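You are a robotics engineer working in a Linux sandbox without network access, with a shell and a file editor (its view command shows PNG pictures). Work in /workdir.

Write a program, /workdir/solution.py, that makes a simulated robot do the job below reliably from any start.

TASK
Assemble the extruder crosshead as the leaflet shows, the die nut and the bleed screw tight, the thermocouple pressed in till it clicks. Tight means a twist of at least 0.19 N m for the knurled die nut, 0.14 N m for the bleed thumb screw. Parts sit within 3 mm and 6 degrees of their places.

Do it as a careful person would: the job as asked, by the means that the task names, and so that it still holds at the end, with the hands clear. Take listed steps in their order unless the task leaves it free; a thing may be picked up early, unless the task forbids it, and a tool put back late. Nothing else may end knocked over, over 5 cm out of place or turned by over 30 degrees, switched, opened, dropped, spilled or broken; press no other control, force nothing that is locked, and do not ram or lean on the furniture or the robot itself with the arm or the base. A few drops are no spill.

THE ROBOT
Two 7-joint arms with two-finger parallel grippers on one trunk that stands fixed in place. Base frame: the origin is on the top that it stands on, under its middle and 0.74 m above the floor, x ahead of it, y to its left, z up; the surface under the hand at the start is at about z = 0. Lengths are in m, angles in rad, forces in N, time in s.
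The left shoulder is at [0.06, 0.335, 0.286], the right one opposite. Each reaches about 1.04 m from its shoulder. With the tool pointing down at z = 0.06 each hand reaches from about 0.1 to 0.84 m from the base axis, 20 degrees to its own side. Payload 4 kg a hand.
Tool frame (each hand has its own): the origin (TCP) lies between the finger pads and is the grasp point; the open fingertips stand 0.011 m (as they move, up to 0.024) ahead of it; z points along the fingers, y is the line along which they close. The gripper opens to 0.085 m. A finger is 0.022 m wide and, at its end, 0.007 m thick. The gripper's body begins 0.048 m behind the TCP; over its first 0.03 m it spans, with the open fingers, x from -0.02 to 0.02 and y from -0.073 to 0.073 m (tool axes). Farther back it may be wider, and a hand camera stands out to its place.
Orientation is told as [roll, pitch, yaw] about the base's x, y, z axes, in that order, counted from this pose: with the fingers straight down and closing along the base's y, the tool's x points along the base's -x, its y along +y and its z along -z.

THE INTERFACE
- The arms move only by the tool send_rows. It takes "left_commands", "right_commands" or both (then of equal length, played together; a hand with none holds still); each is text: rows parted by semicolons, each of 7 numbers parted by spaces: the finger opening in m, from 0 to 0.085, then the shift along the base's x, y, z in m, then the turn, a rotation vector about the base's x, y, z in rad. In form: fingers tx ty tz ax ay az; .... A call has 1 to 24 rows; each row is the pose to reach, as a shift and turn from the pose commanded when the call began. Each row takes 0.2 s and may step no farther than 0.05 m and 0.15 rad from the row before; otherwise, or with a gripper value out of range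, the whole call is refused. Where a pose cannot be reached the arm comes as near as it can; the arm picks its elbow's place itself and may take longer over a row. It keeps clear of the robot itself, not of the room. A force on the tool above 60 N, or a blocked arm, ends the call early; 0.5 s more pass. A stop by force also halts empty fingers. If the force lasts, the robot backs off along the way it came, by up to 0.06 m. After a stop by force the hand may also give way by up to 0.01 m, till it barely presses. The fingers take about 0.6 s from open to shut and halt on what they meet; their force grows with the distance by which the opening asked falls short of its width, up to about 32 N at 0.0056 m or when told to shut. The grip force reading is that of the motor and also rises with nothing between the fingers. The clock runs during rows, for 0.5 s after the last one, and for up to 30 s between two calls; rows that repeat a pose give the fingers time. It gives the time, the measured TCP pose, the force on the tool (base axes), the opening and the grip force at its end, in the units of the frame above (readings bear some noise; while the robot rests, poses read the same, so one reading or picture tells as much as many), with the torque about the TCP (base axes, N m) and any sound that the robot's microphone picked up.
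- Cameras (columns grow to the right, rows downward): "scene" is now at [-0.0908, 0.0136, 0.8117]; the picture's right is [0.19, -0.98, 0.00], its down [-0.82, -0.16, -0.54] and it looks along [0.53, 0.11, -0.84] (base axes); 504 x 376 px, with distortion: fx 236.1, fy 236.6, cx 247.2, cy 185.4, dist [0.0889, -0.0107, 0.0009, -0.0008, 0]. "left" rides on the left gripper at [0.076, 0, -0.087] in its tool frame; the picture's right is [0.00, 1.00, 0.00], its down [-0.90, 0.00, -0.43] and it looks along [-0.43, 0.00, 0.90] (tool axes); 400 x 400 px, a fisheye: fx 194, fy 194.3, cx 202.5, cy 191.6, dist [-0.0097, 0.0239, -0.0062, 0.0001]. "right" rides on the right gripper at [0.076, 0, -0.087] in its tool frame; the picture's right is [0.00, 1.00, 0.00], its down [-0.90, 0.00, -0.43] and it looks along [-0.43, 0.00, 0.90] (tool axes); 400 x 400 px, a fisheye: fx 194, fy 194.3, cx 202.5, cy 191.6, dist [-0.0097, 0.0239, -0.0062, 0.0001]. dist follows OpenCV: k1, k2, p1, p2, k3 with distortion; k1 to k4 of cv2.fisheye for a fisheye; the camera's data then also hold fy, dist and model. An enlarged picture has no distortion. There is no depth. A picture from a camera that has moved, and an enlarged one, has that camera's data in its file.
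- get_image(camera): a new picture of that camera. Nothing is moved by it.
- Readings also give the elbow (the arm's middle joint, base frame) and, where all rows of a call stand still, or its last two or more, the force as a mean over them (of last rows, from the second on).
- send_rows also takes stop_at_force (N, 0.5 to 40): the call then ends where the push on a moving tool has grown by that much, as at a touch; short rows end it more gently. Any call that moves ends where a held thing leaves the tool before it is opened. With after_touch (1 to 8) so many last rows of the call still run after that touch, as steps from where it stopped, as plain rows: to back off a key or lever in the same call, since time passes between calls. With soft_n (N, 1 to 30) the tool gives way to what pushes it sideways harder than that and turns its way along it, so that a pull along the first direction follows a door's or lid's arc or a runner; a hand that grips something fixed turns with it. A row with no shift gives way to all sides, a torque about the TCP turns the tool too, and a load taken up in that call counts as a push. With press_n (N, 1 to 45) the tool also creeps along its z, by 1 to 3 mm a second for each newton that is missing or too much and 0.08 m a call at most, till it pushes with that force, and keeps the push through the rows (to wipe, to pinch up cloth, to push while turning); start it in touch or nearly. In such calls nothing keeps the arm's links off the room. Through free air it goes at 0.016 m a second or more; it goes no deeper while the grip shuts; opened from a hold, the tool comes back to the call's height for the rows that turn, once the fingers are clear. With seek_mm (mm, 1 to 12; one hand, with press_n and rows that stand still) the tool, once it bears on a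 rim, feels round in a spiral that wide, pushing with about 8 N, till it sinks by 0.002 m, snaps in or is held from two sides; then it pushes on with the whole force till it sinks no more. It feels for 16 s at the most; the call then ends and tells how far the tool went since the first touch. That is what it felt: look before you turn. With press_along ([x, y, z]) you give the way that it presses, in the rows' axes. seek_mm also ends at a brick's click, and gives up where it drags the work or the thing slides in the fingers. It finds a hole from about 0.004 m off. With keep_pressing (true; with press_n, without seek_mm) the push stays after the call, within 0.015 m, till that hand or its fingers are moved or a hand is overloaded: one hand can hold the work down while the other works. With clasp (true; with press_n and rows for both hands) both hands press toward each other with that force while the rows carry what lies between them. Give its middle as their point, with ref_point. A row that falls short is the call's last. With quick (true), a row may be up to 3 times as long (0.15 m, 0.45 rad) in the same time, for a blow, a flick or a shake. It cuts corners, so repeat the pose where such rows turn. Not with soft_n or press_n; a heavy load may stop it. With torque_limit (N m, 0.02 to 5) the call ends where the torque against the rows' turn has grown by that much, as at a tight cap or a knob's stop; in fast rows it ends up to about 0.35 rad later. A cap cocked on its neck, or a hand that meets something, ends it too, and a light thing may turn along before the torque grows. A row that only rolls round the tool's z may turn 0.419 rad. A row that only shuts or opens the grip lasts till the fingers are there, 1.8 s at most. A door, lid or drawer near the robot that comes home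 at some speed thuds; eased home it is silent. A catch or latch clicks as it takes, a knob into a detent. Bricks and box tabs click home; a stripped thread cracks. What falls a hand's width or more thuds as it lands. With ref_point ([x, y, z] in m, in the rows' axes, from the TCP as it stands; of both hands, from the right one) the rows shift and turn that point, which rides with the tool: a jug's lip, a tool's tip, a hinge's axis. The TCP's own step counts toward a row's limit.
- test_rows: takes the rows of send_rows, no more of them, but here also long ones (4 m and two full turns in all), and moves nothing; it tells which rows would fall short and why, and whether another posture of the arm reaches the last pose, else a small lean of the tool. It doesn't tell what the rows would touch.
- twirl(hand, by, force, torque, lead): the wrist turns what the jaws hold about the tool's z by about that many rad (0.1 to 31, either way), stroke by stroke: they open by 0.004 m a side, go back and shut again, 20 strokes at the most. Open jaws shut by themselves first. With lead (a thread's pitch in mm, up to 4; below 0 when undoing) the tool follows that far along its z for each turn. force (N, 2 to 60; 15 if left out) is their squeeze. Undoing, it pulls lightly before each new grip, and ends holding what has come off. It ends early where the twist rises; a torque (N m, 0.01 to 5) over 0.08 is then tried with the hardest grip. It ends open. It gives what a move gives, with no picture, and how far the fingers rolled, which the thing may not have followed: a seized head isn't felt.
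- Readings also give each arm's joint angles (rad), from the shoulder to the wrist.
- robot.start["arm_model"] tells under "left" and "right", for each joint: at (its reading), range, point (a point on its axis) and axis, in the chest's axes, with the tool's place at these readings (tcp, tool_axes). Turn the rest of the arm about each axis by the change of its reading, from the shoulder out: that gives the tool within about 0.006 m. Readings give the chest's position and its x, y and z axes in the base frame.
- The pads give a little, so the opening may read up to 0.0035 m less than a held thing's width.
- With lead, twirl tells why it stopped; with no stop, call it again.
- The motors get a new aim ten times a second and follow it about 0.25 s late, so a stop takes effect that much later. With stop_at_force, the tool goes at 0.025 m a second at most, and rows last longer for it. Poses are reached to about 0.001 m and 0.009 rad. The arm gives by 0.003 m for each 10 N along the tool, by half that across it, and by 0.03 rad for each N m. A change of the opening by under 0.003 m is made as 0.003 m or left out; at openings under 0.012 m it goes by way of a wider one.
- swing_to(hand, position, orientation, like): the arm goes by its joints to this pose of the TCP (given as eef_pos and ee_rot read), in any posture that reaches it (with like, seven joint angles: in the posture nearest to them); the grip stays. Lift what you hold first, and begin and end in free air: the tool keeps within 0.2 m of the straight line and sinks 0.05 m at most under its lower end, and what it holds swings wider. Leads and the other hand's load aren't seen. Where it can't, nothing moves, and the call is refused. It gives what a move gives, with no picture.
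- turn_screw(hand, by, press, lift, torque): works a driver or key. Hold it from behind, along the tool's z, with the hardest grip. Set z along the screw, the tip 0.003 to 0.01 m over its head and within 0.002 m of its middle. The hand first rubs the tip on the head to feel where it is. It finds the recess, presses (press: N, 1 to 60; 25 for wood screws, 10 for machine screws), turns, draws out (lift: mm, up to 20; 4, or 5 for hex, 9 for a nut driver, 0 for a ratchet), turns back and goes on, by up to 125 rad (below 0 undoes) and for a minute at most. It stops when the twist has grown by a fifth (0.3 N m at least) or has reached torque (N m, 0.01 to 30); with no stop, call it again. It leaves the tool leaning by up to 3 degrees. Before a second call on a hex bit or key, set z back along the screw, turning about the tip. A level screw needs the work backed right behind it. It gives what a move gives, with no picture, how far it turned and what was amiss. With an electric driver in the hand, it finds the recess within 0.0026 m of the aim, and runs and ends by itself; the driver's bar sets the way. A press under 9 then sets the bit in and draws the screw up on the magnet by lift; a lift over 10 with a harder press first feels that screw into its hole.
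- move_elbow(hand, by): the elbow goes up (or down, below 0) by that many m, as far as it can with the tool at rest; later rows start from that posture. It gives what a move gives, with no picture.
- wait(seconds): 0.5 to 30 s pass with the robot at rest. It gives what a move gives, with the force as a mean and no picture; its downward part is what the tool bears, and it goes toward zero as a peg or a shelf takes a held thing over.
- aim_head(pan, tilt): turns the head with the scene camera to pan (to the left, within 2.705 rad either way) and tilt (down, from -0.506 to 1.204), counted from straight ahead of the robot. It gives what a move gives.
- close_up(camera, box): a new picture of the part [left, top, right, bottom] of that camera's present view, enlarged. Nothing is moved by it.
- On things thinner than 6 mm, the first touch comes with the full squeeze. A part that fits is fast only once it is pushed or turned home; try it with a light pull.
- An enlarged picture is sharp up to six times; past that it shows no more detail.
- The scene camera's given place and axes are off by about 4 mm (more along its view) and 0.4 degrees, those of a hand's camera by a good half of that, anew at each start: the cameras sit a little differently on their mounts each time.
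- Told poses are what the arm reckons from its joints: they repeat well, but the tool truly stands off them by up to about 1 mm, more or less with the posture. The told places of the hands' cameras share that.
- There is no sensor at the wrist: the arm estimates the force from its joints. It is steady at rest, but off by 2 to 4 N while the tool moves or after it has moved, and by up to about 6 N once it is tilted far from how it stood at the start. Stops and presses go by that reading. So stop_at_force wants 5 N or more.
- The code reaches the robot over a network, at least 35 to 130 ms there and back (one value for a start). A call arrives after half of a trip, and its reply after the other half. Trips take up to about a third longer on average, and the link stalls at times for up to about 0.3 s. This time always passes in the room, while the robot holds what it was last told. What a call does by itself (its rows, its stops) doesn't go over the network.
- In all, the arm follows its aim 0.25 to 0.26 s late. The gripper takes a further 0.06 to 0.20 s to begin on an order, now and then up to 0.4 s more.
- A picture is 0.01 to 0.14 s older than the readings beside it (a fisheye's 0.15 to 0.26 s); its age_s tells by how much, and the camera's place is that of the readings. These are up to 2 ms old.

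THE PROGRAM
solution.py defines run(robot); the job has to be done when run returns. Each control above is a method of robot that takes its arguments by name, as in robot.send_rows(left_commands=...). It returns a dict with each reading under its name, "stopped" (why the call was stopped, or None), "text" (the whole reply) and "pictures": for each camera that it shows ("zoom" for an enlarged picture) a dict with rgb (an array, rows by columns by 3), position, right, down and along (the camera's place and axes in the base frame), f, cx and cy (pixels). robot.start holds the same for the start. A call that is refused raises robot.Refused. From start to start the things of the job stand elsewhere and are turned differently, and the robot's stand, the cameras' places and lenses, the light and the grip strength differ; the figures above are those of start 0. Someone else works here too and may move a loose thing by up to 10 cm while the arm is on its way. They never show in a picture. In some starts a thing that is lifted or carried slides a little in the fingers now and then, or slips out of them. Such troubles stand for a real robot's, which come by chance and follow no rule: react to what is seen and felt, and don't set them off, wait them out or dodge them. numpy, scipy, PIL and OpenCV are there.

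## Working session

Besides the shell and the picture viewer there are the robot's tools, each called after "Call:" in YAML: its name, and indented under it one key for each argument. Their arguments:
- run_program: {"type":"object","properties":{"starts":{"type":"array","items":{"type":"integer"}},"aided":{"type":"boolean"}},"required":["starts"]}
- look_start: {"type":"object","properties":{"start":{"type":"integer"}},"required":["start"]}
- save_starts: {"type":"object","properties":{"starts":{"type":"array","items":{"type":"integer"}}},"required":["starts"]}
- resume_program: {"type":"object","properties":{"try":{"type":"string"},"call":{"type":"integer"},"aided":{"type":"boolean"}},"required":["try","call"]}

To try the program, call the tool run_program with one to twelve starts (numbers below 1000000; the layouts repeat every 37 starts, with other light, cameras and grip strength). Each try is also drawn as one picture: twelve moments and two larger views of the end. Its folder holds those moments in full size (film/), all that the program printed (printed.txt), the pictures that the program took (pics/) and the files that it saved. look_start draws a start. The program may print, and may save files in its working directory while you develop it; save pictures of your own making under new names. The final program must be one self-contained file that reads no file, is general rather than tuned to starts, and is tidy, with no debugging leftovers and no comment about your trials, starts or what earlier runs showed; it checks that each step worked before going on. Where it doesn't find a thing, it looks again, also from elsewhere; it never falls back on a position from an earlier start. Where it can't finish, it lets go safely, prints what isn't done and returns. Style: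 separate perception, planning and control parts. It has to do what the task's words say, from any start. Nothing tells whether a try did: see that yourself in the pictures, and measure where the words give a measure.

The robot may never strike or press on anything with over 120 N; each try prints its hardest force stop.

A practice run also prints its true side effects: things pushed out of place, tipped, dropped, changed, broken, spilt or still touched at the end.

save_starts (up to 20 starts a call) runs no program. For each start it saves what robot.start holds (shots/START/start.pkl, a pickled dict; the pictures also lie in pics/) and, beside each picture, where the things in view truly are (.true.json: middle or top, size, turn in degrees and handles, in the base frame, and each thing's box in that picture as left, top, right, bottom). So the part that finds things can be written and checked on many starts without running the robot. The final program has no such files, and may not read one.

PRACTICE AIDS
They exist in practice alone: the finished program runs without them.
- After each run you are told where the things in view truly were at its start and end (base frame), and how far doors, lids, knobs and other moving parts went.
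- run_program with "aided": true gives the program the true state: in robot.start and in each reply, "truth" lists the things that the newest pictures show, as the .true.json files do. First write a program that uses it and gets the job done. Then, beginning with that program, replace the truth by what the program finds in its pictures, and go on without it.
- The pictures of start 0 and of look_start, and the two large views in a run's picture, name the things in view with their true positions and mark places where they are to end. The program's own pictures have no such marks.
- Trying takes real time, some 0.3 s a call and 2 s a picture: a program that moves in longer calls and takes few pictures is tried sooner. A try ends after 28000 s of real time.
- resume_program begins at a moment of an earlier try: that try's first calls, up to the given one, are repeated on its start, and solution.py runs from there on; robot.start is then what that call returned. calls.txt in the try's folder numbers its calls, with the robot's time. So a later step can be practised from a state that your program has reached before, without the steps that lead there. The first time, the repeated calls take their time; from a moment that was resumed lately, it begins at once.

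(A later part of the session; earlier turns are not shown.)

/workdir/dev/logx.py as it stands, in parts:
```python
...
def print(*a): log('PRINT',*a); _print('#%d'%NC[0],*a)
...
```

Call:
run_program:
  starts: [781,784,787,790,794,797,800,801,803,805,806,808]

```text
start 781: the program ran to its end; ended at 1087 s after 469 calls; force stops 0; side effects: none; picture: runs/027_start781/film.png
truly, at the start (base frame, m): cartridge heater middle [0.7, -0.046, 0.033], turned -79.0 degrees; cartridge heater middle [0.61, -0.113, 0.033], turned 5.0 degrees; cartridge heater middle [0.874, 0.172, 0.033], turned 157.0 degrees; cartridge heater middle [0.485, 0.219, 0.033], turned -75.0 degrees; screen slide middle [0.773, -0.215, 0.032], turned 1.0 degrees; flow cartridge middle [0.362, -0.029, 0.034], turned 161.0 degrees; guide tip middle [0.653, 0.231, 0.02], turned 137.0 degrees; die cup middle [0.218, 0.272, 0.017], turned 1.0 degrees; extrusion die middle [0.268, 0.054, 0.009], turned -49.0 degrees; thrust ring middle [0.334, 0.068, 0.005], turned 162.0 degrees; knurled die nut middle [0.224, 0.135, 0.032], turned -113.0 degrees; yellow thermocouple middle [0.809, -0.116, 0.008], turned 49.0 degrees; bleed thumb screw middle [0.502, 0.152, 0.016], turned -161.0 degrees; leaflet middle [0.487, -0.255, 0.133], turned 175.0 degrees
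truly, at the end (base frame, m): cartridge heater middle [0.575, 0.085, 0.059], turned -49.0 degrees; cartridge heater middle [0.575, 0.015, 0.059], turned 20.0 degrees; cartridge heater middle [0.505, 0.015, 0.059], turned 87.0 degrees; cartridge heater middle [0.505, 0.085, 0.059], turned -90.0 degrees; screen slide middle [0.644, 0.05, 0.054], turned 0.0 degrees; flow cartridge middle [0.54, 0.05, 0.06], turned 147.0 degrees; guide tip middle [0.541, 0.05, 0.095], turned 123.0 degrees; die cup middle [0.54, 0.05, 0.099], turned -44.0 degrees; extrusion die middle [0.54, 0.05, 0.119], turned -79.0 degrees; thrust ring middle [0.541, 0.05, 0.121], turned 148.0 degrees; knurled die nut middle [0.54, 0.05, 0.101], turned -143.0 degrees; yellow thermocouple middle [0.608, 0.05, 0.07], turned 32.0 degrees; bleed thumb screw middle [0.458, 0.05, 0.059], turned -145.0 degrees
Fitting the thermocouple: the left arm was stopped on its way: stopped (left hand): the held thing left the tool; the commanded pose is now the measured one.

start 784: the program ran to its end; ended at 1043 s after 442 calls; force stops 0; side effects: none; picture: runs/027_start784/film.png
truly, at the start (base frame, m): cartridge heater middle [0.617, 0.125, 0.033], turned 143.0 degrees; cartridge heater middle [0.874, -0.064, 0.033], turned 89.0 degrees; cartridge heater middle [0.497, -0.119, 0.033], turned -103.0 degrees; cartridge heater middle [0.724, 0.215, 0.033], turned 138.0 degrees; screen slide middle [0.771, -0.051, 0.032], turned -83.0 degrees; flow cartridge middle [0.561, 0.124, 0.034], turned -38.0 degrees; guide tip middle [0.69, -0.114, 0.02], turned -109.0 degrees; die cup middle [0.462, -0.036, 0.017], turned -80.0 degrees; extrusion die middle [0.356, 0.166, 0.009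], turned 35.0 degrees; thrust ring middle [0.39, 0.001, 0.005], turned -169.0 degrees; knurled die nut middle [0.285, 0.207, 0.032], turned 114.0 degrees; yellow thermocouple middle [0.817, 0.23, 0.008], turned -27.0 degrees; bleed thumb screw middle [0.643, -0.072, 0.016], turned -14.0 degrees; leaflet middle [0.587, -0.244, 0.133], turned -179.0 degrees
truly, at the end (base frame, m): cartridge heater middle [0.575, 0.085, 0.059], turned 142.0 degrees; cartridge heater middle [0.575, 0.015, 0.059], turned -103.0 degrees; cartridge heater middle [0.505, 0.085, 0.059], turned 123.0 degrees; screen slide middle [0.644, 0.05, 0.054], turned 0.0 degrees; flow cartridge middle [0.54, 0.05, 0.06], turned -53.0 degrees; guide tip middle [0.54, 0.05, 0.095], turned -93.0 degrees; die cup middle [0.54, 0.051, 0.099], turned -79.0 degrees; extrusion die middle [0.541, 0.051, 0.119], turned 20.0 degrees; thrust ring middle [0.541, 0.051, 0.121], turned 176.0 degrees; knurled die nut middle [0.54, 0.05, 0.101], turned 86.0 degrees; yellow thermocouple middle [0.608, 0.05, 0.07], turned 164.0 degrees; bleed thumb screw middle [0.458, 0.05, 0.059], turned 31.0 degrees

start 787: the program ran to its end; ended at 1019 s after 457 calls; force stops 0; side effects: none; picture: runs/027_start787/film.png
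truly, at the start (base frame, m): cartridge heater middle [0.432, 0.327, 0.033], turned -95.0 degrees; cartridge heater middle [0.433, 0.182, 0.033], turned 139.0 degrees; cartridge heater middle [0.327, -0.133, 0.033], turned -94.0 degrees; cartridge heater middle [0.097, 0.158, 0.033], turned -145.0 degrees; screen slide middle [0.359, 0.048, 0.032], turned 143.0 degrees; flow cartridge middle [0.201, -0.253, 0.034], turned -145.0 degrees; guide tip middle [0.364, 0.163, 0.02], turned 85.0 degrees; die cup middle [0.262, -0.257, 0.017], turned 112.0 degrees; extrusion die middle [0.366, -0.006, 0.009], turned 52.0 degrees; thrust ring middle [0.114, -0.233, 0.005], turned -101.0 degrees; knurled die nut middle [0.122, -0.106, 0.032], turned 33.0 degrees; yellow thermocouple middle [0.13, 0.015, 0.008], turned -46.0 degrees; bleed thumb screw middle [0.117, 0.242, 0.016], turned -152.0 degrees; leaflet middle [0.525, -0.063, 0.133], turned -88.0 degrees
truly, at the end (base frame, m): cartridge heater middle [0.286, -0.095, 0.059], turned -168.0 degrees; cartridge heater middle [0.215, -0.095, 0.059], turned 91.0 degrees; cartridge heater middle [0.215, -0.025, 0.059], turned -95.0 degrees; cartridge heater middle [0.285, -0.025, 0.059], turned -176.0 degrees; screen slide middle [0.25, 0.044, 0.054], turned 90.0 degrees; guide tip middle [0.25, -0.06, 0.095], turned 40.0 degrees; die cup middle [0.25, -0.06, 0.099], turned 112.0 degrees; extrusion die middle [0.25, -0.06, 0.119], turned 35.0 degrees; thrust ring middle [0.251, -0.06, 0.121], turned -88.0 degrees; knurled die nut middle [0.25, -0.06, 0.101], turned 48.0 degrees; yellow thermocouple middle [0.25, 0.008, 0.07], turned -15.0 degrees; bleed thumb screw middle [0.25, -0.142, 0.059], turned -104.0 degrees

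start 790: the program ran to its end; ended at 1029 s after 443 calls; force stops 0; side effects: none; picture: runs/027_start790/film.png
truly, at the start (base frame, m): cartridge heater middle [0.573, -0.039, 0.033], turned 169.0 degrees; cartridge heater middle [0.723, 0.113, 0.033], turned 166.0 degrees; cartridge heater middle [0.932, 0.059, 0.033], turned 149.0 degrees; cartridge heater middle [0.469, -0.09, 0.033], turned 179.0 degrees; screen slide middle [0.773, 0.204, 0.032], turned 115.0 degrees; flow cartridge middle [0.484, 0.129, 0.034], turned -52.0 degrees; guide tip middle [0.831, -0.033, 0.02], turned -42.0 degrees; die cup middle [0.411, 0.193, 0.017], turned 128.0 degrees; extrusion die middle [0.32, -0.077, 0.009], turned -15.0 degrees; thrust ring middle [0.17, 0.146, 0.005], turned 65.0 degrees; knurled die nut middle [0.327, 0.242, 0.032], turned -16.0 degrees; yellow thermocouple middle [0.85, 0.082, 0.032], turned 23.0 degrees; bleed thumb screw middle [0.684, -0.042, 0.016], turned -160.0 degrees; leaflet middle [0.576, -0.267, 0.133], turned -170.0 degrees
truly, at the end (base frame, m): cartridge heater middle [0.575, 0.085, 0.059], turned -176.0 degrees; cartridge heater middle [0.505, 0.085, 0.059], turned 151.0 degrees; cartridge heater middle [0.505, 0.015, 0.059], turned 74.0 degrees; cartridge heater middle [0.575, 0.015, 0.059], turned 178.0 degrees; screen slide middle [0.644, 0.05, 0.054], turned 180.0 degrees; flow cartridge middle [0.54, 0.05, 0.06], turned -67.0 degrees; die cup middle [0.54, 0.05, 0.099], turned 98.0 degrees; extrusion die middle [0.54, 0.05, 0.119], turned 14.0 degrees; thrust ring middle [0.54, 0.05, 0.121], turned 20.0 degrees; knurled die nut middle [0.54, 0.05, 0.101], turned -44.0 degrees; yellow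 thermocouple middle [0.608, 0.05, 0.07], turned 8.0 degrees; bleed thumb screw middle [0.458, 0.05, 0.059], turned -144.0 degrees

start 794: the program ran to its end; ended at 1387 s after 610 calls; force stops 0; side effects: none; picture: runs/027_start794/film.png
truly, at the start (base frame, m): cartridge heater middle [0.33, 0.164, 0.033], turned 86.0 degrees; cartridge heater middle [0.141, 0.095, 0.033], turned 160.0 degrees; cartridge heater middle [0.074, 0.245, 0.033], turned 38.0 degrees; cartridge heater middle [0.469, 0.239, 0.033], turned 31.0 degrees; screen slide middle [0.319, 0.224, 0.032], turned 62.0 degrees; flow cartridge middle [0.254, -0.28, 0.034], turned 119.0 degrees; guide tip middle [0.176, 0.212, 0.02], turned 48.0 degrees; die cup middle [0.082, -0.184, 0.017], turned -16.0 degrees; extrusion die middle [0.191, -0.361, 0.009], turned -48.0 degrees; thrust ring middle [0.21, -0.455, 0.005], turned 52.0 degrees; knurled die nut middle [0.095, -0.105, 0.032], turned 83.0 degrees; yellow thermocouple middle [0.456, 0.301, 0.008], turned -2.0 degrees; bleed thumb screw middle [0.147, -0.033, 0.016], turned 10.0 degrees; leaflet middle [0.478, -0.03, 0.133], turned -83.0 degrees
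truly, at the end (base frame, m): cartridge heater middle [0.285, -0.025, 0.059], turned 117.0 degrees; cartridge heater middle [0.215, -0.025, 0.059], turned 145.0 degrees; cartridge heater middle [0.215, -0.095, 0.059], turned 144.0 degrees; cartridge heater middle [0.285, -0.095, 0.059], turned -30.0 degrees; screen slide middle [0.25, 0.044, 0.054], turned 90.0 degrees; flow cartridge middle [0.25, -0.06, 0.06], turned 135.0 degrees; guide tip middle [0.25, -0.06, 0.095], turned 18.0 degrees; die cup middle [0.25, -0.06, 0.099], turned 10.0 degrees; extrusion die middle [0.25, -0.06, 0.119], turned -60.0 degrees; thrust ring middle [0.25, -0.06, 0.121], turned 60.0 degrees; knurled die nut middle [0.25, -0.06, 0.101], turned 114.0 degrees; yellow thermocouple middle [0.25, 0.008, 0.07], turned -16.0 degrees; bleed thumb screw middle [0.25, -0.142, 0.059], turned 17.0 degrees
Fitting the thermocouple: the fingers shut to 0.0 mm on the thermocouple.
Fitting the bleed screw: the left arm was stopped on its way: stopped (left hand): the held thing left the tool; the commanded pose is now the measured one.
Fitting the bleed screw: the bleed screw lies otherwise than it seemed.
Fitting the bleed screw: the bleed screw lies otherwise than it seemed from afar.

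start 797: the program ran to its end; ended at 1183 s after 539 calls; force stops 0; side effects: none; picture: runs/027_start797/film.png
truly, at the start (base frame, m): cartridge heater middle [0.364, -0.09, 0.033], turned 5.0 degrees; cartridge heater middle [0.237, -0.012, 0.033], turned -139.0 degrees; cartridge heater middle [0.044, 0.065, 0.033], turned 0.0 degrees; cartridge heater middle [0.4, -0.118, 0.033], turned -116.0 degrees; screen slide middle [0.407, 0.286, 0.032], turned -3.0 degrees; flow cartridge middle [0.234, -0.324, 0.034], turned 164.0 degrees; guide tip middle [0.309, 0.167, 0.02], turned 106.0 degrees; die cup middle [0.384, -0.2, 0.017], turned -160.0 degrees; extrusion die middle [0.256, -0.569, 0.009], turned -148.0 degrees; thrust ring middle [0.288, -0.419, 0.005], turned 117.0 degrees; knurled die nut middle [0.149, -0.421, 0.032], turned 143.0 degrees; yellow thermocouple middle [0.107, 0.022, 0.008], turned -164.0 degrees; bleed thumb screw middle [0.243, 0.257, 0.016], turned -75.0 degrees; leaflet middle [0.552, -0.052, 0.133], turned -89.0 degrees
truly, at the end (base frame, m): cartridge heater middle [0.215, -0.125, 0.059], turned -10.0 degrees; cartridge heater middle [0.285, -0.125, 0.059], turned 176.0 degrees; cartridge heater middle [0.285, -0.195, 0.059], turned -74.0 degrees; cartridge heater middle [0.215, -0.195, 0.059], turned -146.0 degrees; screen slide middle [0.25, -0.056, 0.054], turned -90.0 degrees; flow cartridge middle [0.25, -0.16, 0.06], turned 164.0 degrees; guide tip middle [0.25, -0.161, 0.095], turned 167.0 degrees; die cup middle [0.25, -0.16, 0.099], turned -180.0 degrees; extrusion die middle [0.25, -0.16, 0.119], turned -29.0 degrees; thrust ring middle [0.25, -0.159, 0.121], turned 147.0 degrees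; knurled die nut middle [0.25, -0.16, 0.101], turned -157.0 degrees; yellow thermocouple middle [0.25, -0.092, 0.07], turned 79.0 degrees; bleed thumb screw middle [0.25, -0.242, 0.059], turned -4.0 degrees
Fitting the die nut: the die nut is not where it was thought to be.
Fitting the die nut: the part has slipped out of the fingers.

start 800: the program ran to its end; ended at 1028 s after 444 calls; force stops 0; side effects: none; picture: runs/027_start800/film.png
truly, at the start (base frame, m): cartridge heater middle [0.195, 0.346, 0.033], turned 105.0 degrees; cartridge heater middle [0.364, 0.135, 0.033], turned 165.0 degrees; cartridge heater middle [0.184, 0.132, 0.033], turned -15.0 degrees; cartridge heater middle [0.407, -0.009, 0.033], turned 118.0 degrees; screen slide middle [0.343, 0.229, 0.032], turned -67.0 degrees; flow cartridge middle [0.288, -0.316, 0.034], turned 170.0 degrees; guide tip middle [0.194, 0.033, 0.02], turned -27.0 degrees; die cup middle [0.367, -0.334, 0.017], turned -71.0 degrees; extrusion die middle [0.387, -0.259, 0.009], turned 163.0 degrees; thrust ring middle [0.151, -0.349, 0.005], turned 154.0 degrees; knurled die nut middle [0.367, -0.195, 0.032], turned 7.0 degrees; yellow thermocouple middle [0.319, 0.384, 0.008], turned -30.0 degrees; bleed thumb screw middle [0.145, 0.148, 0.016], turned 99.0 degrees; leaflet middle [0.556, -0.051, 0.133], turned -95.0 degrees
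truly, at the end (base frame, m): cartridge heater middle [0.285, -0.145, 0.059], turned 135.0 degrees; cartridge heater middle [0.215, -0.145, 0.059], turned 120.0 degrees; cartridge heater middle [0.284, -0.076, 0.059], turned -15.0 degrees; cartridge heater middle [0.215, -0.075, 0.059], turned 88.0 degrees; screen slide middle [0.25, -0.006, 0.054], turned -90.0 degrees; flow cartridge middle [0.25, -0.11, 0.06], turned 170.0 degrees; guide tip middle [0.25, -0.11, 0.095], turned -27.0 degrees; die cup middle [0.25, -0.11, 0.099], turned -26.0 degrees; extrusion die middle [0.251, -0.11, 0.119], turned -167.0 degrees; thrust ring middle [0.251, -0.11, 0.121], turned 139.0 degrees; knurled die nut middle [0.25, -0.11, 0.101], turned 10.0 degrees; yellow thermocouple middle [0.25, -0.042, 0.07], turned -20.0 degrees; bleed thumb screw middle [0.25, -0.192, 0.059], turned -167.0 degrees

start 801: the program ran to its end; ended at 1244 s after 543 calls; force stops 0; side effects: none; picture: runs/027_start801/film.png
truly, at the start (base frame, m): cartridge heater middle [0.168, 0.302, 0.033], turned 18.0 degrees; cartridge heater middle [0.184, 0.251, 0.033], turned -13.0 degrees; cartridge heater middle [0.321, 0.208, 0.033], turned 37.0 degrees; cartridge heater middle [0.133, -0.078, 0.033], turned 74.0 degrees; screen slide middle [0.125, 0.226, 0.032], turned 91.0 degrees; flow cartridge middle [0.342, -0.272, 0.034], turned -86.0 degrees; guide tip middle [0.21, 0.141, 0.02], turned 54.0 degrees; die cup middle [0.234, -0.303, 0.017], turned -106.0 degrees; extrusion die middle [0.235, -0.362, 0.009], turned -28.0 degrees; thrust ring middle [0.012, -0.18, 0.005], turned -100.0 degrees; knurled die nut middle [0.365, 0.123, 0.032], turned -17.0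 degrees; yellow thermocouple middle [0.377, 0.214, 0.008], turned -98.0 degrees; bleed thumb screw middle [0.137, -0.025, 0.016], turned 124.0 degrees; leaflet middle [0.552, 0.043, 0.133], turned -82.0 degrees
truly, at the end (base frame, m): cartridge heater middle [0.215, -0.045, 0.059], turned 65.0 degrees; cartridge heater middle [0.285, -0.045, 0.059], turned -28.0 degrees; cartridge heater middle [0.285, 0.025, 0.059], turned 36.0 degrees; cartridge heater middle [0.216, 0.025, 0.059], turned 76.0 degrees; screen slide middle [0.25, 0.094, 0.054], turned 90.0 degrees; flow cartridge middle [0.25, -0.01, 0.06], turned 44.0 degrees; guide tip middle [0.25, -0.01, 0.095], turned 39.0 degrees; die cup middle [0.251, -0.01, 0.099], turned -91.0 degrees; extrusion die middle [0.25, -0.01, 0.119], turned -21.0 degrees; thrust ring middle [0.25, -0.01, 0.121], turned -40.0 degrees; knurled die nut middle [0.25, -0.01, 0.101], turned -44.0 degrees; yellow thermocouple middle [0.25, 0.058, 0.07], turned -113.0 degrees; bleed thumb screw middle [0.25, -0.092, 0.059], turned 142.0 degrees
Fitting the cartridge heater: the part has slipped out of the fingers.
Fitting the cartridge heater: the cartridge heater lies otherwise than it seemed from afar.
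Fitting the cartridge heater: the cartridge heater is no longer where it was.
Fitting the flow cartridge: the part has slipped out of the fingers.
Fitting the extrusion die: the part has slipped out of the fingers.

start 803: the program ran to its end; ended at 1233 s after 543 calls; force stops 0; side effects: none; picture: runs/027_start803/film.png
truly, at the start (base frame, m): cartridge heater middle [0.33, 0.315, 0.033], turned -116.0 degrees; cartridge heater middle [0.216, 0.117, 0.033], turned 160.0 degrees; cartridge heater middle [0.043, 0.112, 0.033], turned -101.0 degrees; cartridge heater middle [0.307, 0.15, 0.033], turned 147.0 degrees; screen slide middle [0.169, 0.008, 0.032], turned 120.0 degrees; flow cartridge middle [0.327, -0.018, 0.034], turned 59.0 degrees; guide tip middle [0.399, -0.011, 0.02], turned -86.0 degrees; die cup middle [0.269, -0.299, 0.017], turned 168.0 degrees; extrusion die middle [0.405, -0.263, 0.009], turned -53.0 degrees; thrust ring middle [0.258, -0.445, 0.005], turned -161.0 degrees; knurled die nut middle [0.431, -0.333, 0.032], turned -102.0 degrees; yellow thermocouple middle [0.172, 0.106, 0.008], turned 97.0 degrees; bleed thumb screw middle [0.29, 0.393, 0.016], turned -180.0 degrees; leaflet middle [0.564, -0.058, 0.133], turned -96.0 degrees
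truly, at the end (base frame, m): cartridge heater middle [0.285, -0.095, 0.059], turned 164.0 degrees; cartridge heater middle [0.215, -0.025, 0.059], turned 160.0 degrees; cartridge heater middle [0.215, -0.095, 0.059], turned -132.0 degrees; cartridge heater middle [0.285, -0.025, 0.059], turned 146.0 degrees; screen slide middle [0.25, 0.044, 0.054], turned 90.0 degrees; flow cartridge middle [0.25, -0.06, 0.06], turned 40.0 degrees; guide tip middle [0.25, -0.06, 0.095], turned -102.0 degrees; die cup middle [0.25, -0.06, 0.099], turned -180.0 degrees; extrusion die middle [0.249, -0.06, 0.119], turned -23.0 degrees; thrust ring middle [0.249, -0.06, 0.121], turned -118.0 degrees; knurled die nut middle [0.25, -0.06, 0.101], turned -39.0 degrees; yellow thermocouple middle [0.25, 0.008, 0.07], turned -120.0 degrees; bleed thumb screw middle [0.25, -0.142, 0.059], turned 120.0 degrees
Fitting the cartridge heater: the left arm was stopped on its way: stopped (left hand): the held thing left the tool; the commanded pose is now the measured one.
Fitting the cartridge heater: the part has slipped out of the fingers.
Fitting the bleed screw: the left arm was stopped on its way: stopped (left hand): the held thing left the tool; the commanded pose is now the measured one.
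Fitting the bleed screw: the bleed screw lies otherwise than it seemed from afar.
Fitting the die nut: the die nut lies otherwise than it seemed.

start 805: the program ran to its end; ended at 1209 s after 525 calls; force stops 0; side effects: none; picture: runs/027_start805/film.png
truly, at the start (base frame, m): cartridge heater middle [0.303, 0.29, 0.033], turned 73.0 degrees; cartridge heater middle [0.136, 0.266, 0.033], turned -104.0 degrees; cartridge heater middle [0.062, -0.111, 0.033], turned -34.0 degrees; cartridge heater middle [0.038, 0.149, 0.033], turned -61.0 degrees; screen slide middle [0.287, 0.22, 0.032], turned 160.0 degrees; flow cartridge middle [0.277, -0.036, 0.034], turned 117.0 degrees; guide tip middle [0.135, 0.221, 0.02], turned -56.0 degrees; die cup middle [0.35, -0.345, 0.017], turned 34.0 degrees; extrusion die middle [0.297, -0.266, 0.009], turned -103.0 degrees; thrust ring middle [0.351, -0.461, 0.005], turned 57.0 degrees; knurled die nut middle [0.101, -0.434, 0.032], turned -180.0 degrees; yellow thermocouple middle [0.323, 0.104, 0.008], turned 74.0 degrees; bleed thumb screw middle [0.171, 0.153, 0.025], turned -75.0 degrees; leaflet middle [0.483, 0.052, 0.133], turned -98.0 degrees
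truly, at the end (base frame, m): cartridge heater middle [0.235, -0.095, 0.059], turned 28.0 degrees; cartridge heater middle [0.165, -0.095, 0.059], turned -74.0 degrees; cartridge heater middle [0.165, -0.025, 0.059], turned -4.0 degrees; cartridge heater middle [0.235, -0.025, 0.059], turned -60.0 degrees; screen slide middle [0.2, 0.044, 0.054], turned 90.0 degrees; flow cartridge middle [0.2, -0.06, 0.06], turned 104.0 degrees; guide tip middle [0.2, -0.06, 0.095], turned 0.0 degrees; die cup middle [0.2, -0.06, 0.099], turned 125.0 degrees; extrusion die middle [0.2, -0.06, 0.119], turned -105.0 degrees; thrust ring middle [0.2, -0.06, 0.121], turned 177.0 degrees; knurled die nut middle [0.2, -0.06, 0.101], turned -135.0 degrees; yellow thermocouple middle [0.2, 0.008, 0.07], turned -144.0 degrees; bleed thumb screw middle [0.2, -0.142, 0.059], turned -26.0 degrees
Fitting the bleed screw: the bleed screw lies otherwise than it seemed from afar.
Fitting the bleed screw: the bleed screw lies otherwise than it seemed from afar.
Fitting the guide tip: the guide tip lies otherwise than it seemed.

start 806: the program ran to its end; ended at 1099 s after 479 calls; force stops 0; side effects: none; picture: runs/027_start806/film.png
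truly, at the start (base frame, m): cartridge heater middle [0.406, 0.222, 0.033], turned -118.0 degrees; cartridge heater middle [0.121, 0.066, 0.033], turned -54.0 degrees; cartridge heater middle [0.339, 0.024, 0.033], turned -83.0 degrees; cartridge heater middle [0.169, -0.112, 0.033], turned -123.0 degrees; screen slide middle [0.185, 0.421, 0.032], turned 65.0 degrees; flow cartridge middle [0.275, -0.346, 0.034], turned 170.0 degrees; guide tip middle [0.125, 0.18, 0.02], turned -85.0 degrees; die cup middle [0.174, -0.21, 0.017], turned 165.0 degrees; extrusion die middle [0.357, -0.422, 0.009], turned -102.0 degrees; thrust ring middle [0.213, -0.267, 0.005], turned 92.0 degrees; knurled die nut middle [0.041, -0.116, 0.032], turned 150.0 degrees; yellow thermocouple middle [0.205, 0.1, 0.008], turned -173.0 degrees; bleed thumb screw middle [0.17, -0.033, 0.016], turned -49.0 degrees; leaflet middle [0.528, -0.081, 0.133], turned -74.0 degrees
truly, at the end (base frame, m): cartridge heater middle [0.285, -0.095, 0.059], turned -162.0 degrees; cartridge heater middle [0.215, -0.096, 0.059], turned -23.0 degrees; cartridge heater middle [0.285, -0.025, 0.059], turned -84.0 degrees; cartridge heater middle [0.215, -0.025, 0.059], turned -123.0 degrees; screen slide middle [0.25, 0.044, 0.054], turned -90.0 degrees; flow cartridge middle [0.25, -0.06, 0.06], turned 140.0 degrees; guide tip middle [0.25, -0.06, 0.095], turned -115.0 degrees; die cup middle [0.25, -0.06, 0.099], turned 180.0 degrees; extrusion die middle [0.25, -0.06, 0.119], turned -57.0 degrees; thrust ring middle [0.25, -0.061, 0.121], turned 108.0 degrees; knurled die nut middle [0.25, -0.06, 0.101], turned 180.0 degrees; yellow thermocouple middle [0.25, 0.008, 0.07], turned -90.0 degrees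; bleed thumb screw middle [0.25, -0.142, 0.059], turned -2.0 degrees

start 808: the program ran to its end; ended at 1038 s after 469 calls; force stops 0; side effects: none; picture: runs/027_start808/film.png
truly, at the start (base frame, m): cartridge heater middle [0.697, -0.058, 0.033], turned -92.0 degrees; cartridge heater middle [0.756, 0.206, 0.033], turned 92.0 degrees; cartridge heater middle [0.943, -0.054, 0.033], turned -78.0 degrees; cartridge heater middle [0.731, 0.16, 0.033], turned -72.0 degrees; screen slide middle [0.575, 0.121, 0.032], turned 104.0 degrees; flow cartridge middle [0.32, -0.047, 0.034], turned -89.0 degrees; guide tip middle [0.789, -0.083, 0.02], turned 41.0 degrees; die cup middle [0.406, -0.07, 0.017], turned 73.0 degrees; extrusion die middle [0.329, 0.133, 0.009], turned -56.0 degrees; thrust ring middle [0.129, -0.01, 0.005], turned -166.0 degrees; knurled die nut middle [0.195, -0.136, 0.032], turned -179.0 degrees; yellow thermocouple middle [0.533, -0.059, 0.008], turned -98.0 degrees; bleed thumb screw middle [0.64, -0.024, 0.016], turned -54.0 degrees; leaflet middle [0.538, -0.244, 0.133], turned -171.0 degrees
truly, at the end (base frame, m): cartridge heater middle [0.575, 0.085, 0.059], turned -62.0 degrees; cartridge heater middle [0.505, 0.085, 0.059], turned 77.0 degrees; cartridge heater middle [0.505, 0.015, 0.059], turned -2.0 degrees; cartridge heater middle [0.575, 0.015, 0.059], turned -117.0 degrees; screen slide middle [0.644, 0.05, 0.054], turned -180.0 degrees; flow cartridge middle [0.54, 0.05, 0.06], turned -105.0 degrees; die cup middle [0.54, 0.05, 0.099], turned 75.0 degrees; extrusion die middle [0.54, 0.05, 0.119], turned -73.0 degrees; thrust ring middle [0.54, 0.05, 0.121], turned -91.0 degrees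; knurled die nut middle [0.54, 0.05, 0.101], turned -134.0 degrees; yellow thermocouple middle [0.608, 0.05, 0.07], turned 153.0 degrees; bleed thumb screw middle [0.458, 0.05, 0.059], turned -9.0 degrees
```

```bash
cd /workdir; ls runs/027_start784/pics | tail -6; python3 - <<'EOF'
from PIL import Image
import glob
ims=[]
for n in (784,790,808):
    f=sorted(glob.glob('/workdir/runs/027_start%d/pics/*.png'%n))
    print(n,len(f),f[-1])
    for p in (f[-1],f[-11]):
        im=Image.open(p).convert('RGB'); ims.append(im.resize((480,int(480*im.height/im.width))))
W=Image.new('RGB',(1440,960))
for k,im in enumerate(ims): W.paste(im,(480*(k//2),480*(k%2)))
W.save('/workdir/dev/check027.png')
EOF
```

```text
480_zoom.json
480_zoom.png
485_zoom.json
485_zoom.png
491_zoom.json
491_zoom.png
784 127 /workdir/runs/027_start784/pics/491_zoom.png
790 127 /workdir/runs/027_start790/pics/495_zoom.png
808 133 /workdir/runs/027_start808/pics/520_zoom.png
```

View /workdir/dev/check027.png

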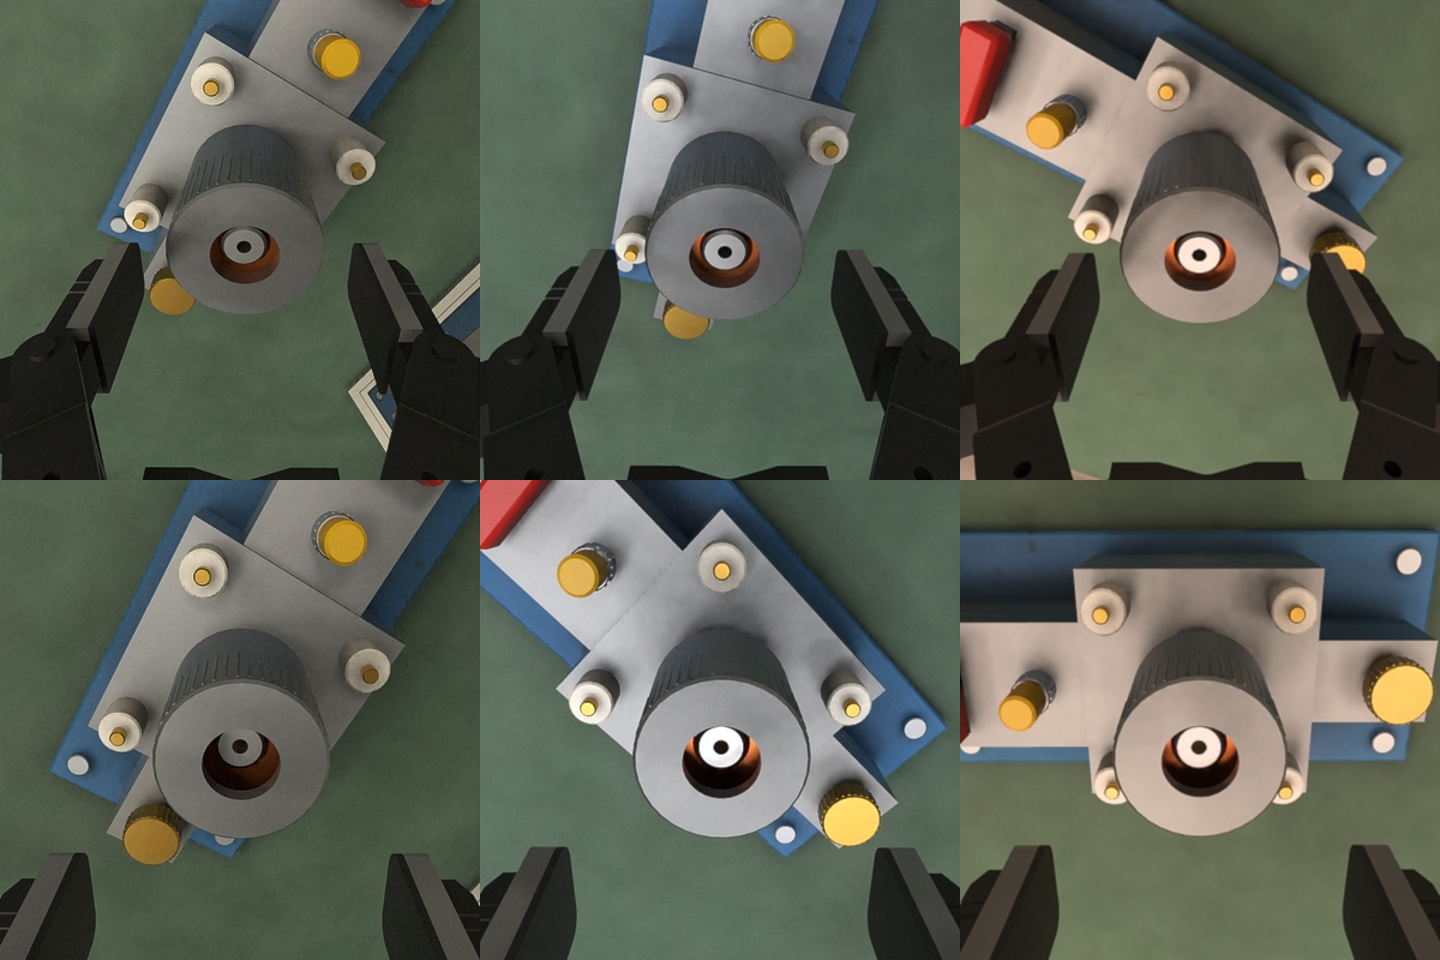

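```bash
cd /workdir; python3 - <<'EOF'
from PIL import Image, ImageDraw
import glob
W=Image.new('RGB',(1600,1200))
for r,n in enumerate((784,790,808)):
    f=sorted(glob.glob('/workdir/runs/027_start%d/pics/*.png'%n))
    for k,p in enumerate(f[-36:-12][::1][:24:2][:12] if 0 else f[-33:-15:2][:8]):
        pass
    sel=[f[-17],f[-23],f[-29],f[-35]]
    for k,p in enumerate(sel):
        im=Image.open(p).convert('RGB').resize((400,400)); ImageDraw.Draw(im).text((5,5),'%d %s'%(n,p[-12:]),fill=(255,255,0)); W.paste(im,(400*k,400*r))
W.save('/workdir/dev/check027b.png')
EOF
```

```text
(no output)
```

View /workdir/dev/check027b.png

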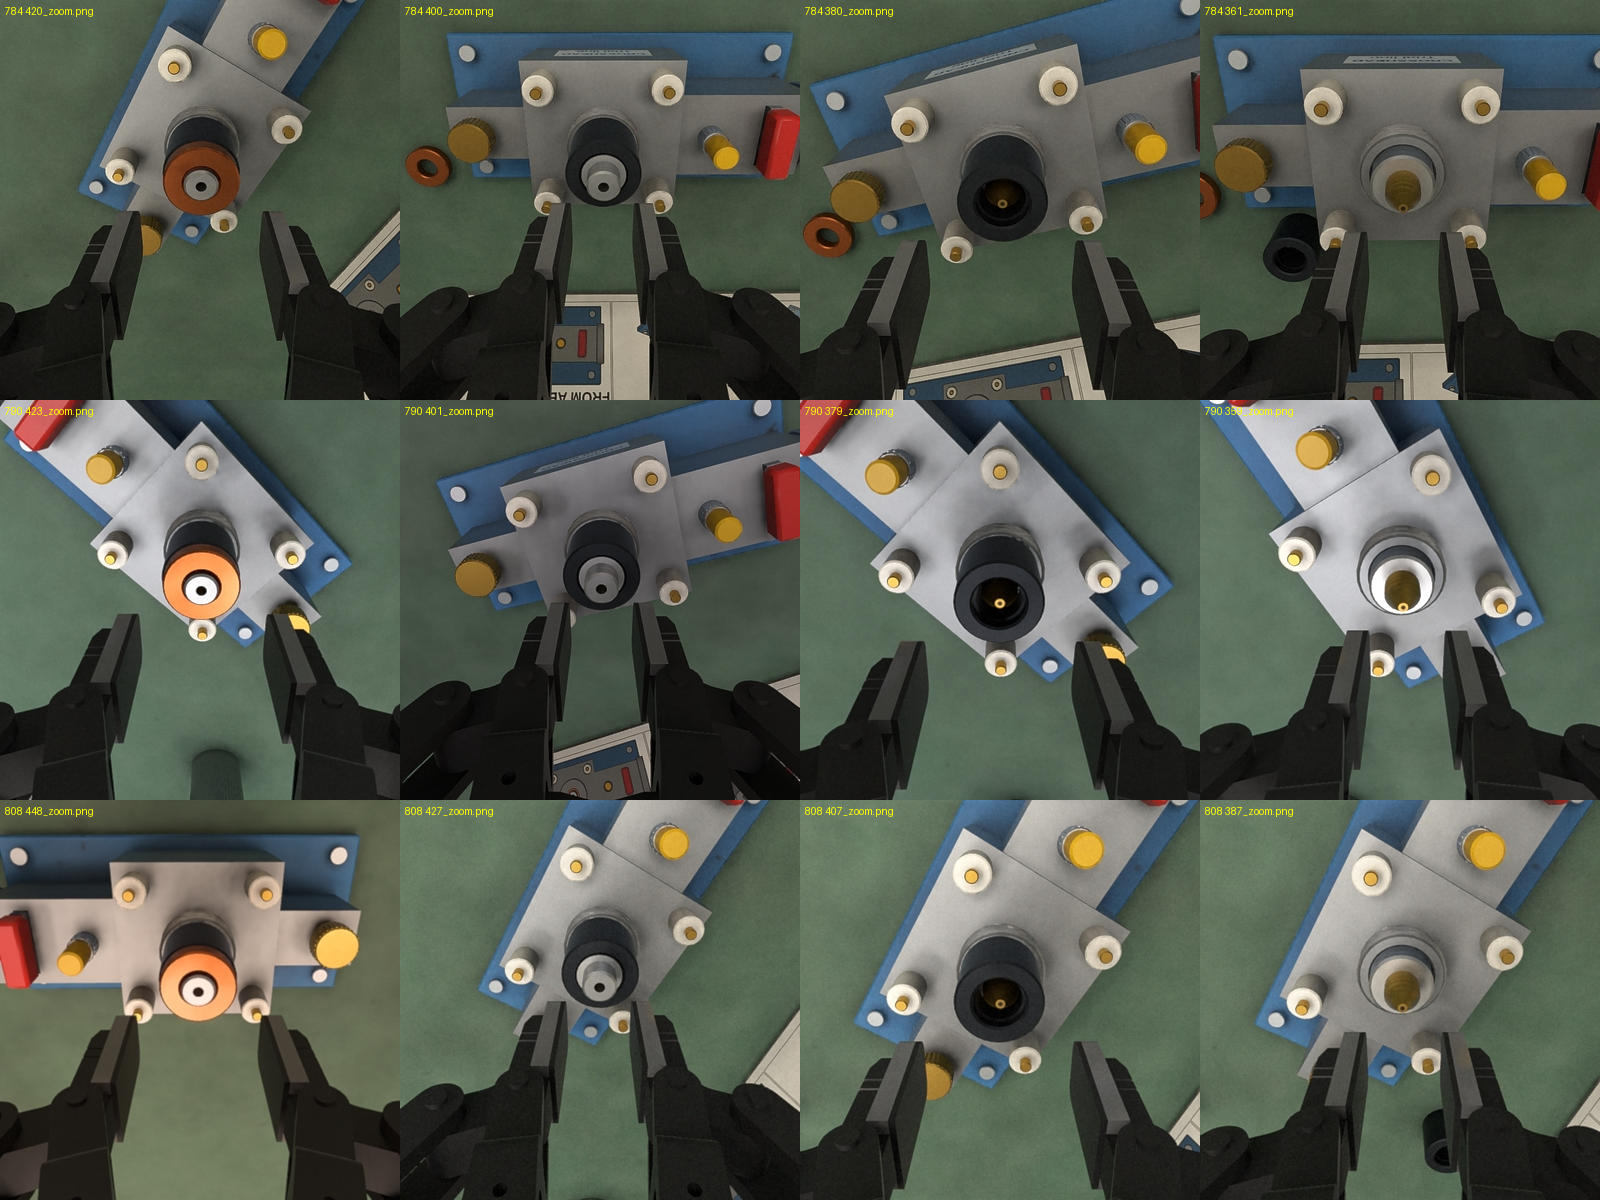

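```bash
cd /workdir; md5sum solution.py runs/02[567]_*/solution.py | awk '{print $1}' | sort | uniq -c; grep -nE "open\(|pickle|truth|import time|TODO|debug|start [0-9]" solution.py; awk 'length>120' solution.py | wc -l
echo slips; grep -lE "slipped out|left the tool" runs/02[567]_*/printed.txt | wc -l
echo empty; grep -l "shut to" runs/02[567]_*/printed.txt | wc -l
echo met; grep -lE "met something|does not go in" runs/02[567]_*/printed.txt
echo stopped; grep -l "Not done" runs/02[567]_*/printed.txt | wc -l
```

```text
     37 158adf5298f96610665c31771862d492
0
slips
17
empty
5
met
runs/025_start595/printed.txt
runs/025_start625/printed.txt
stopped
0
```

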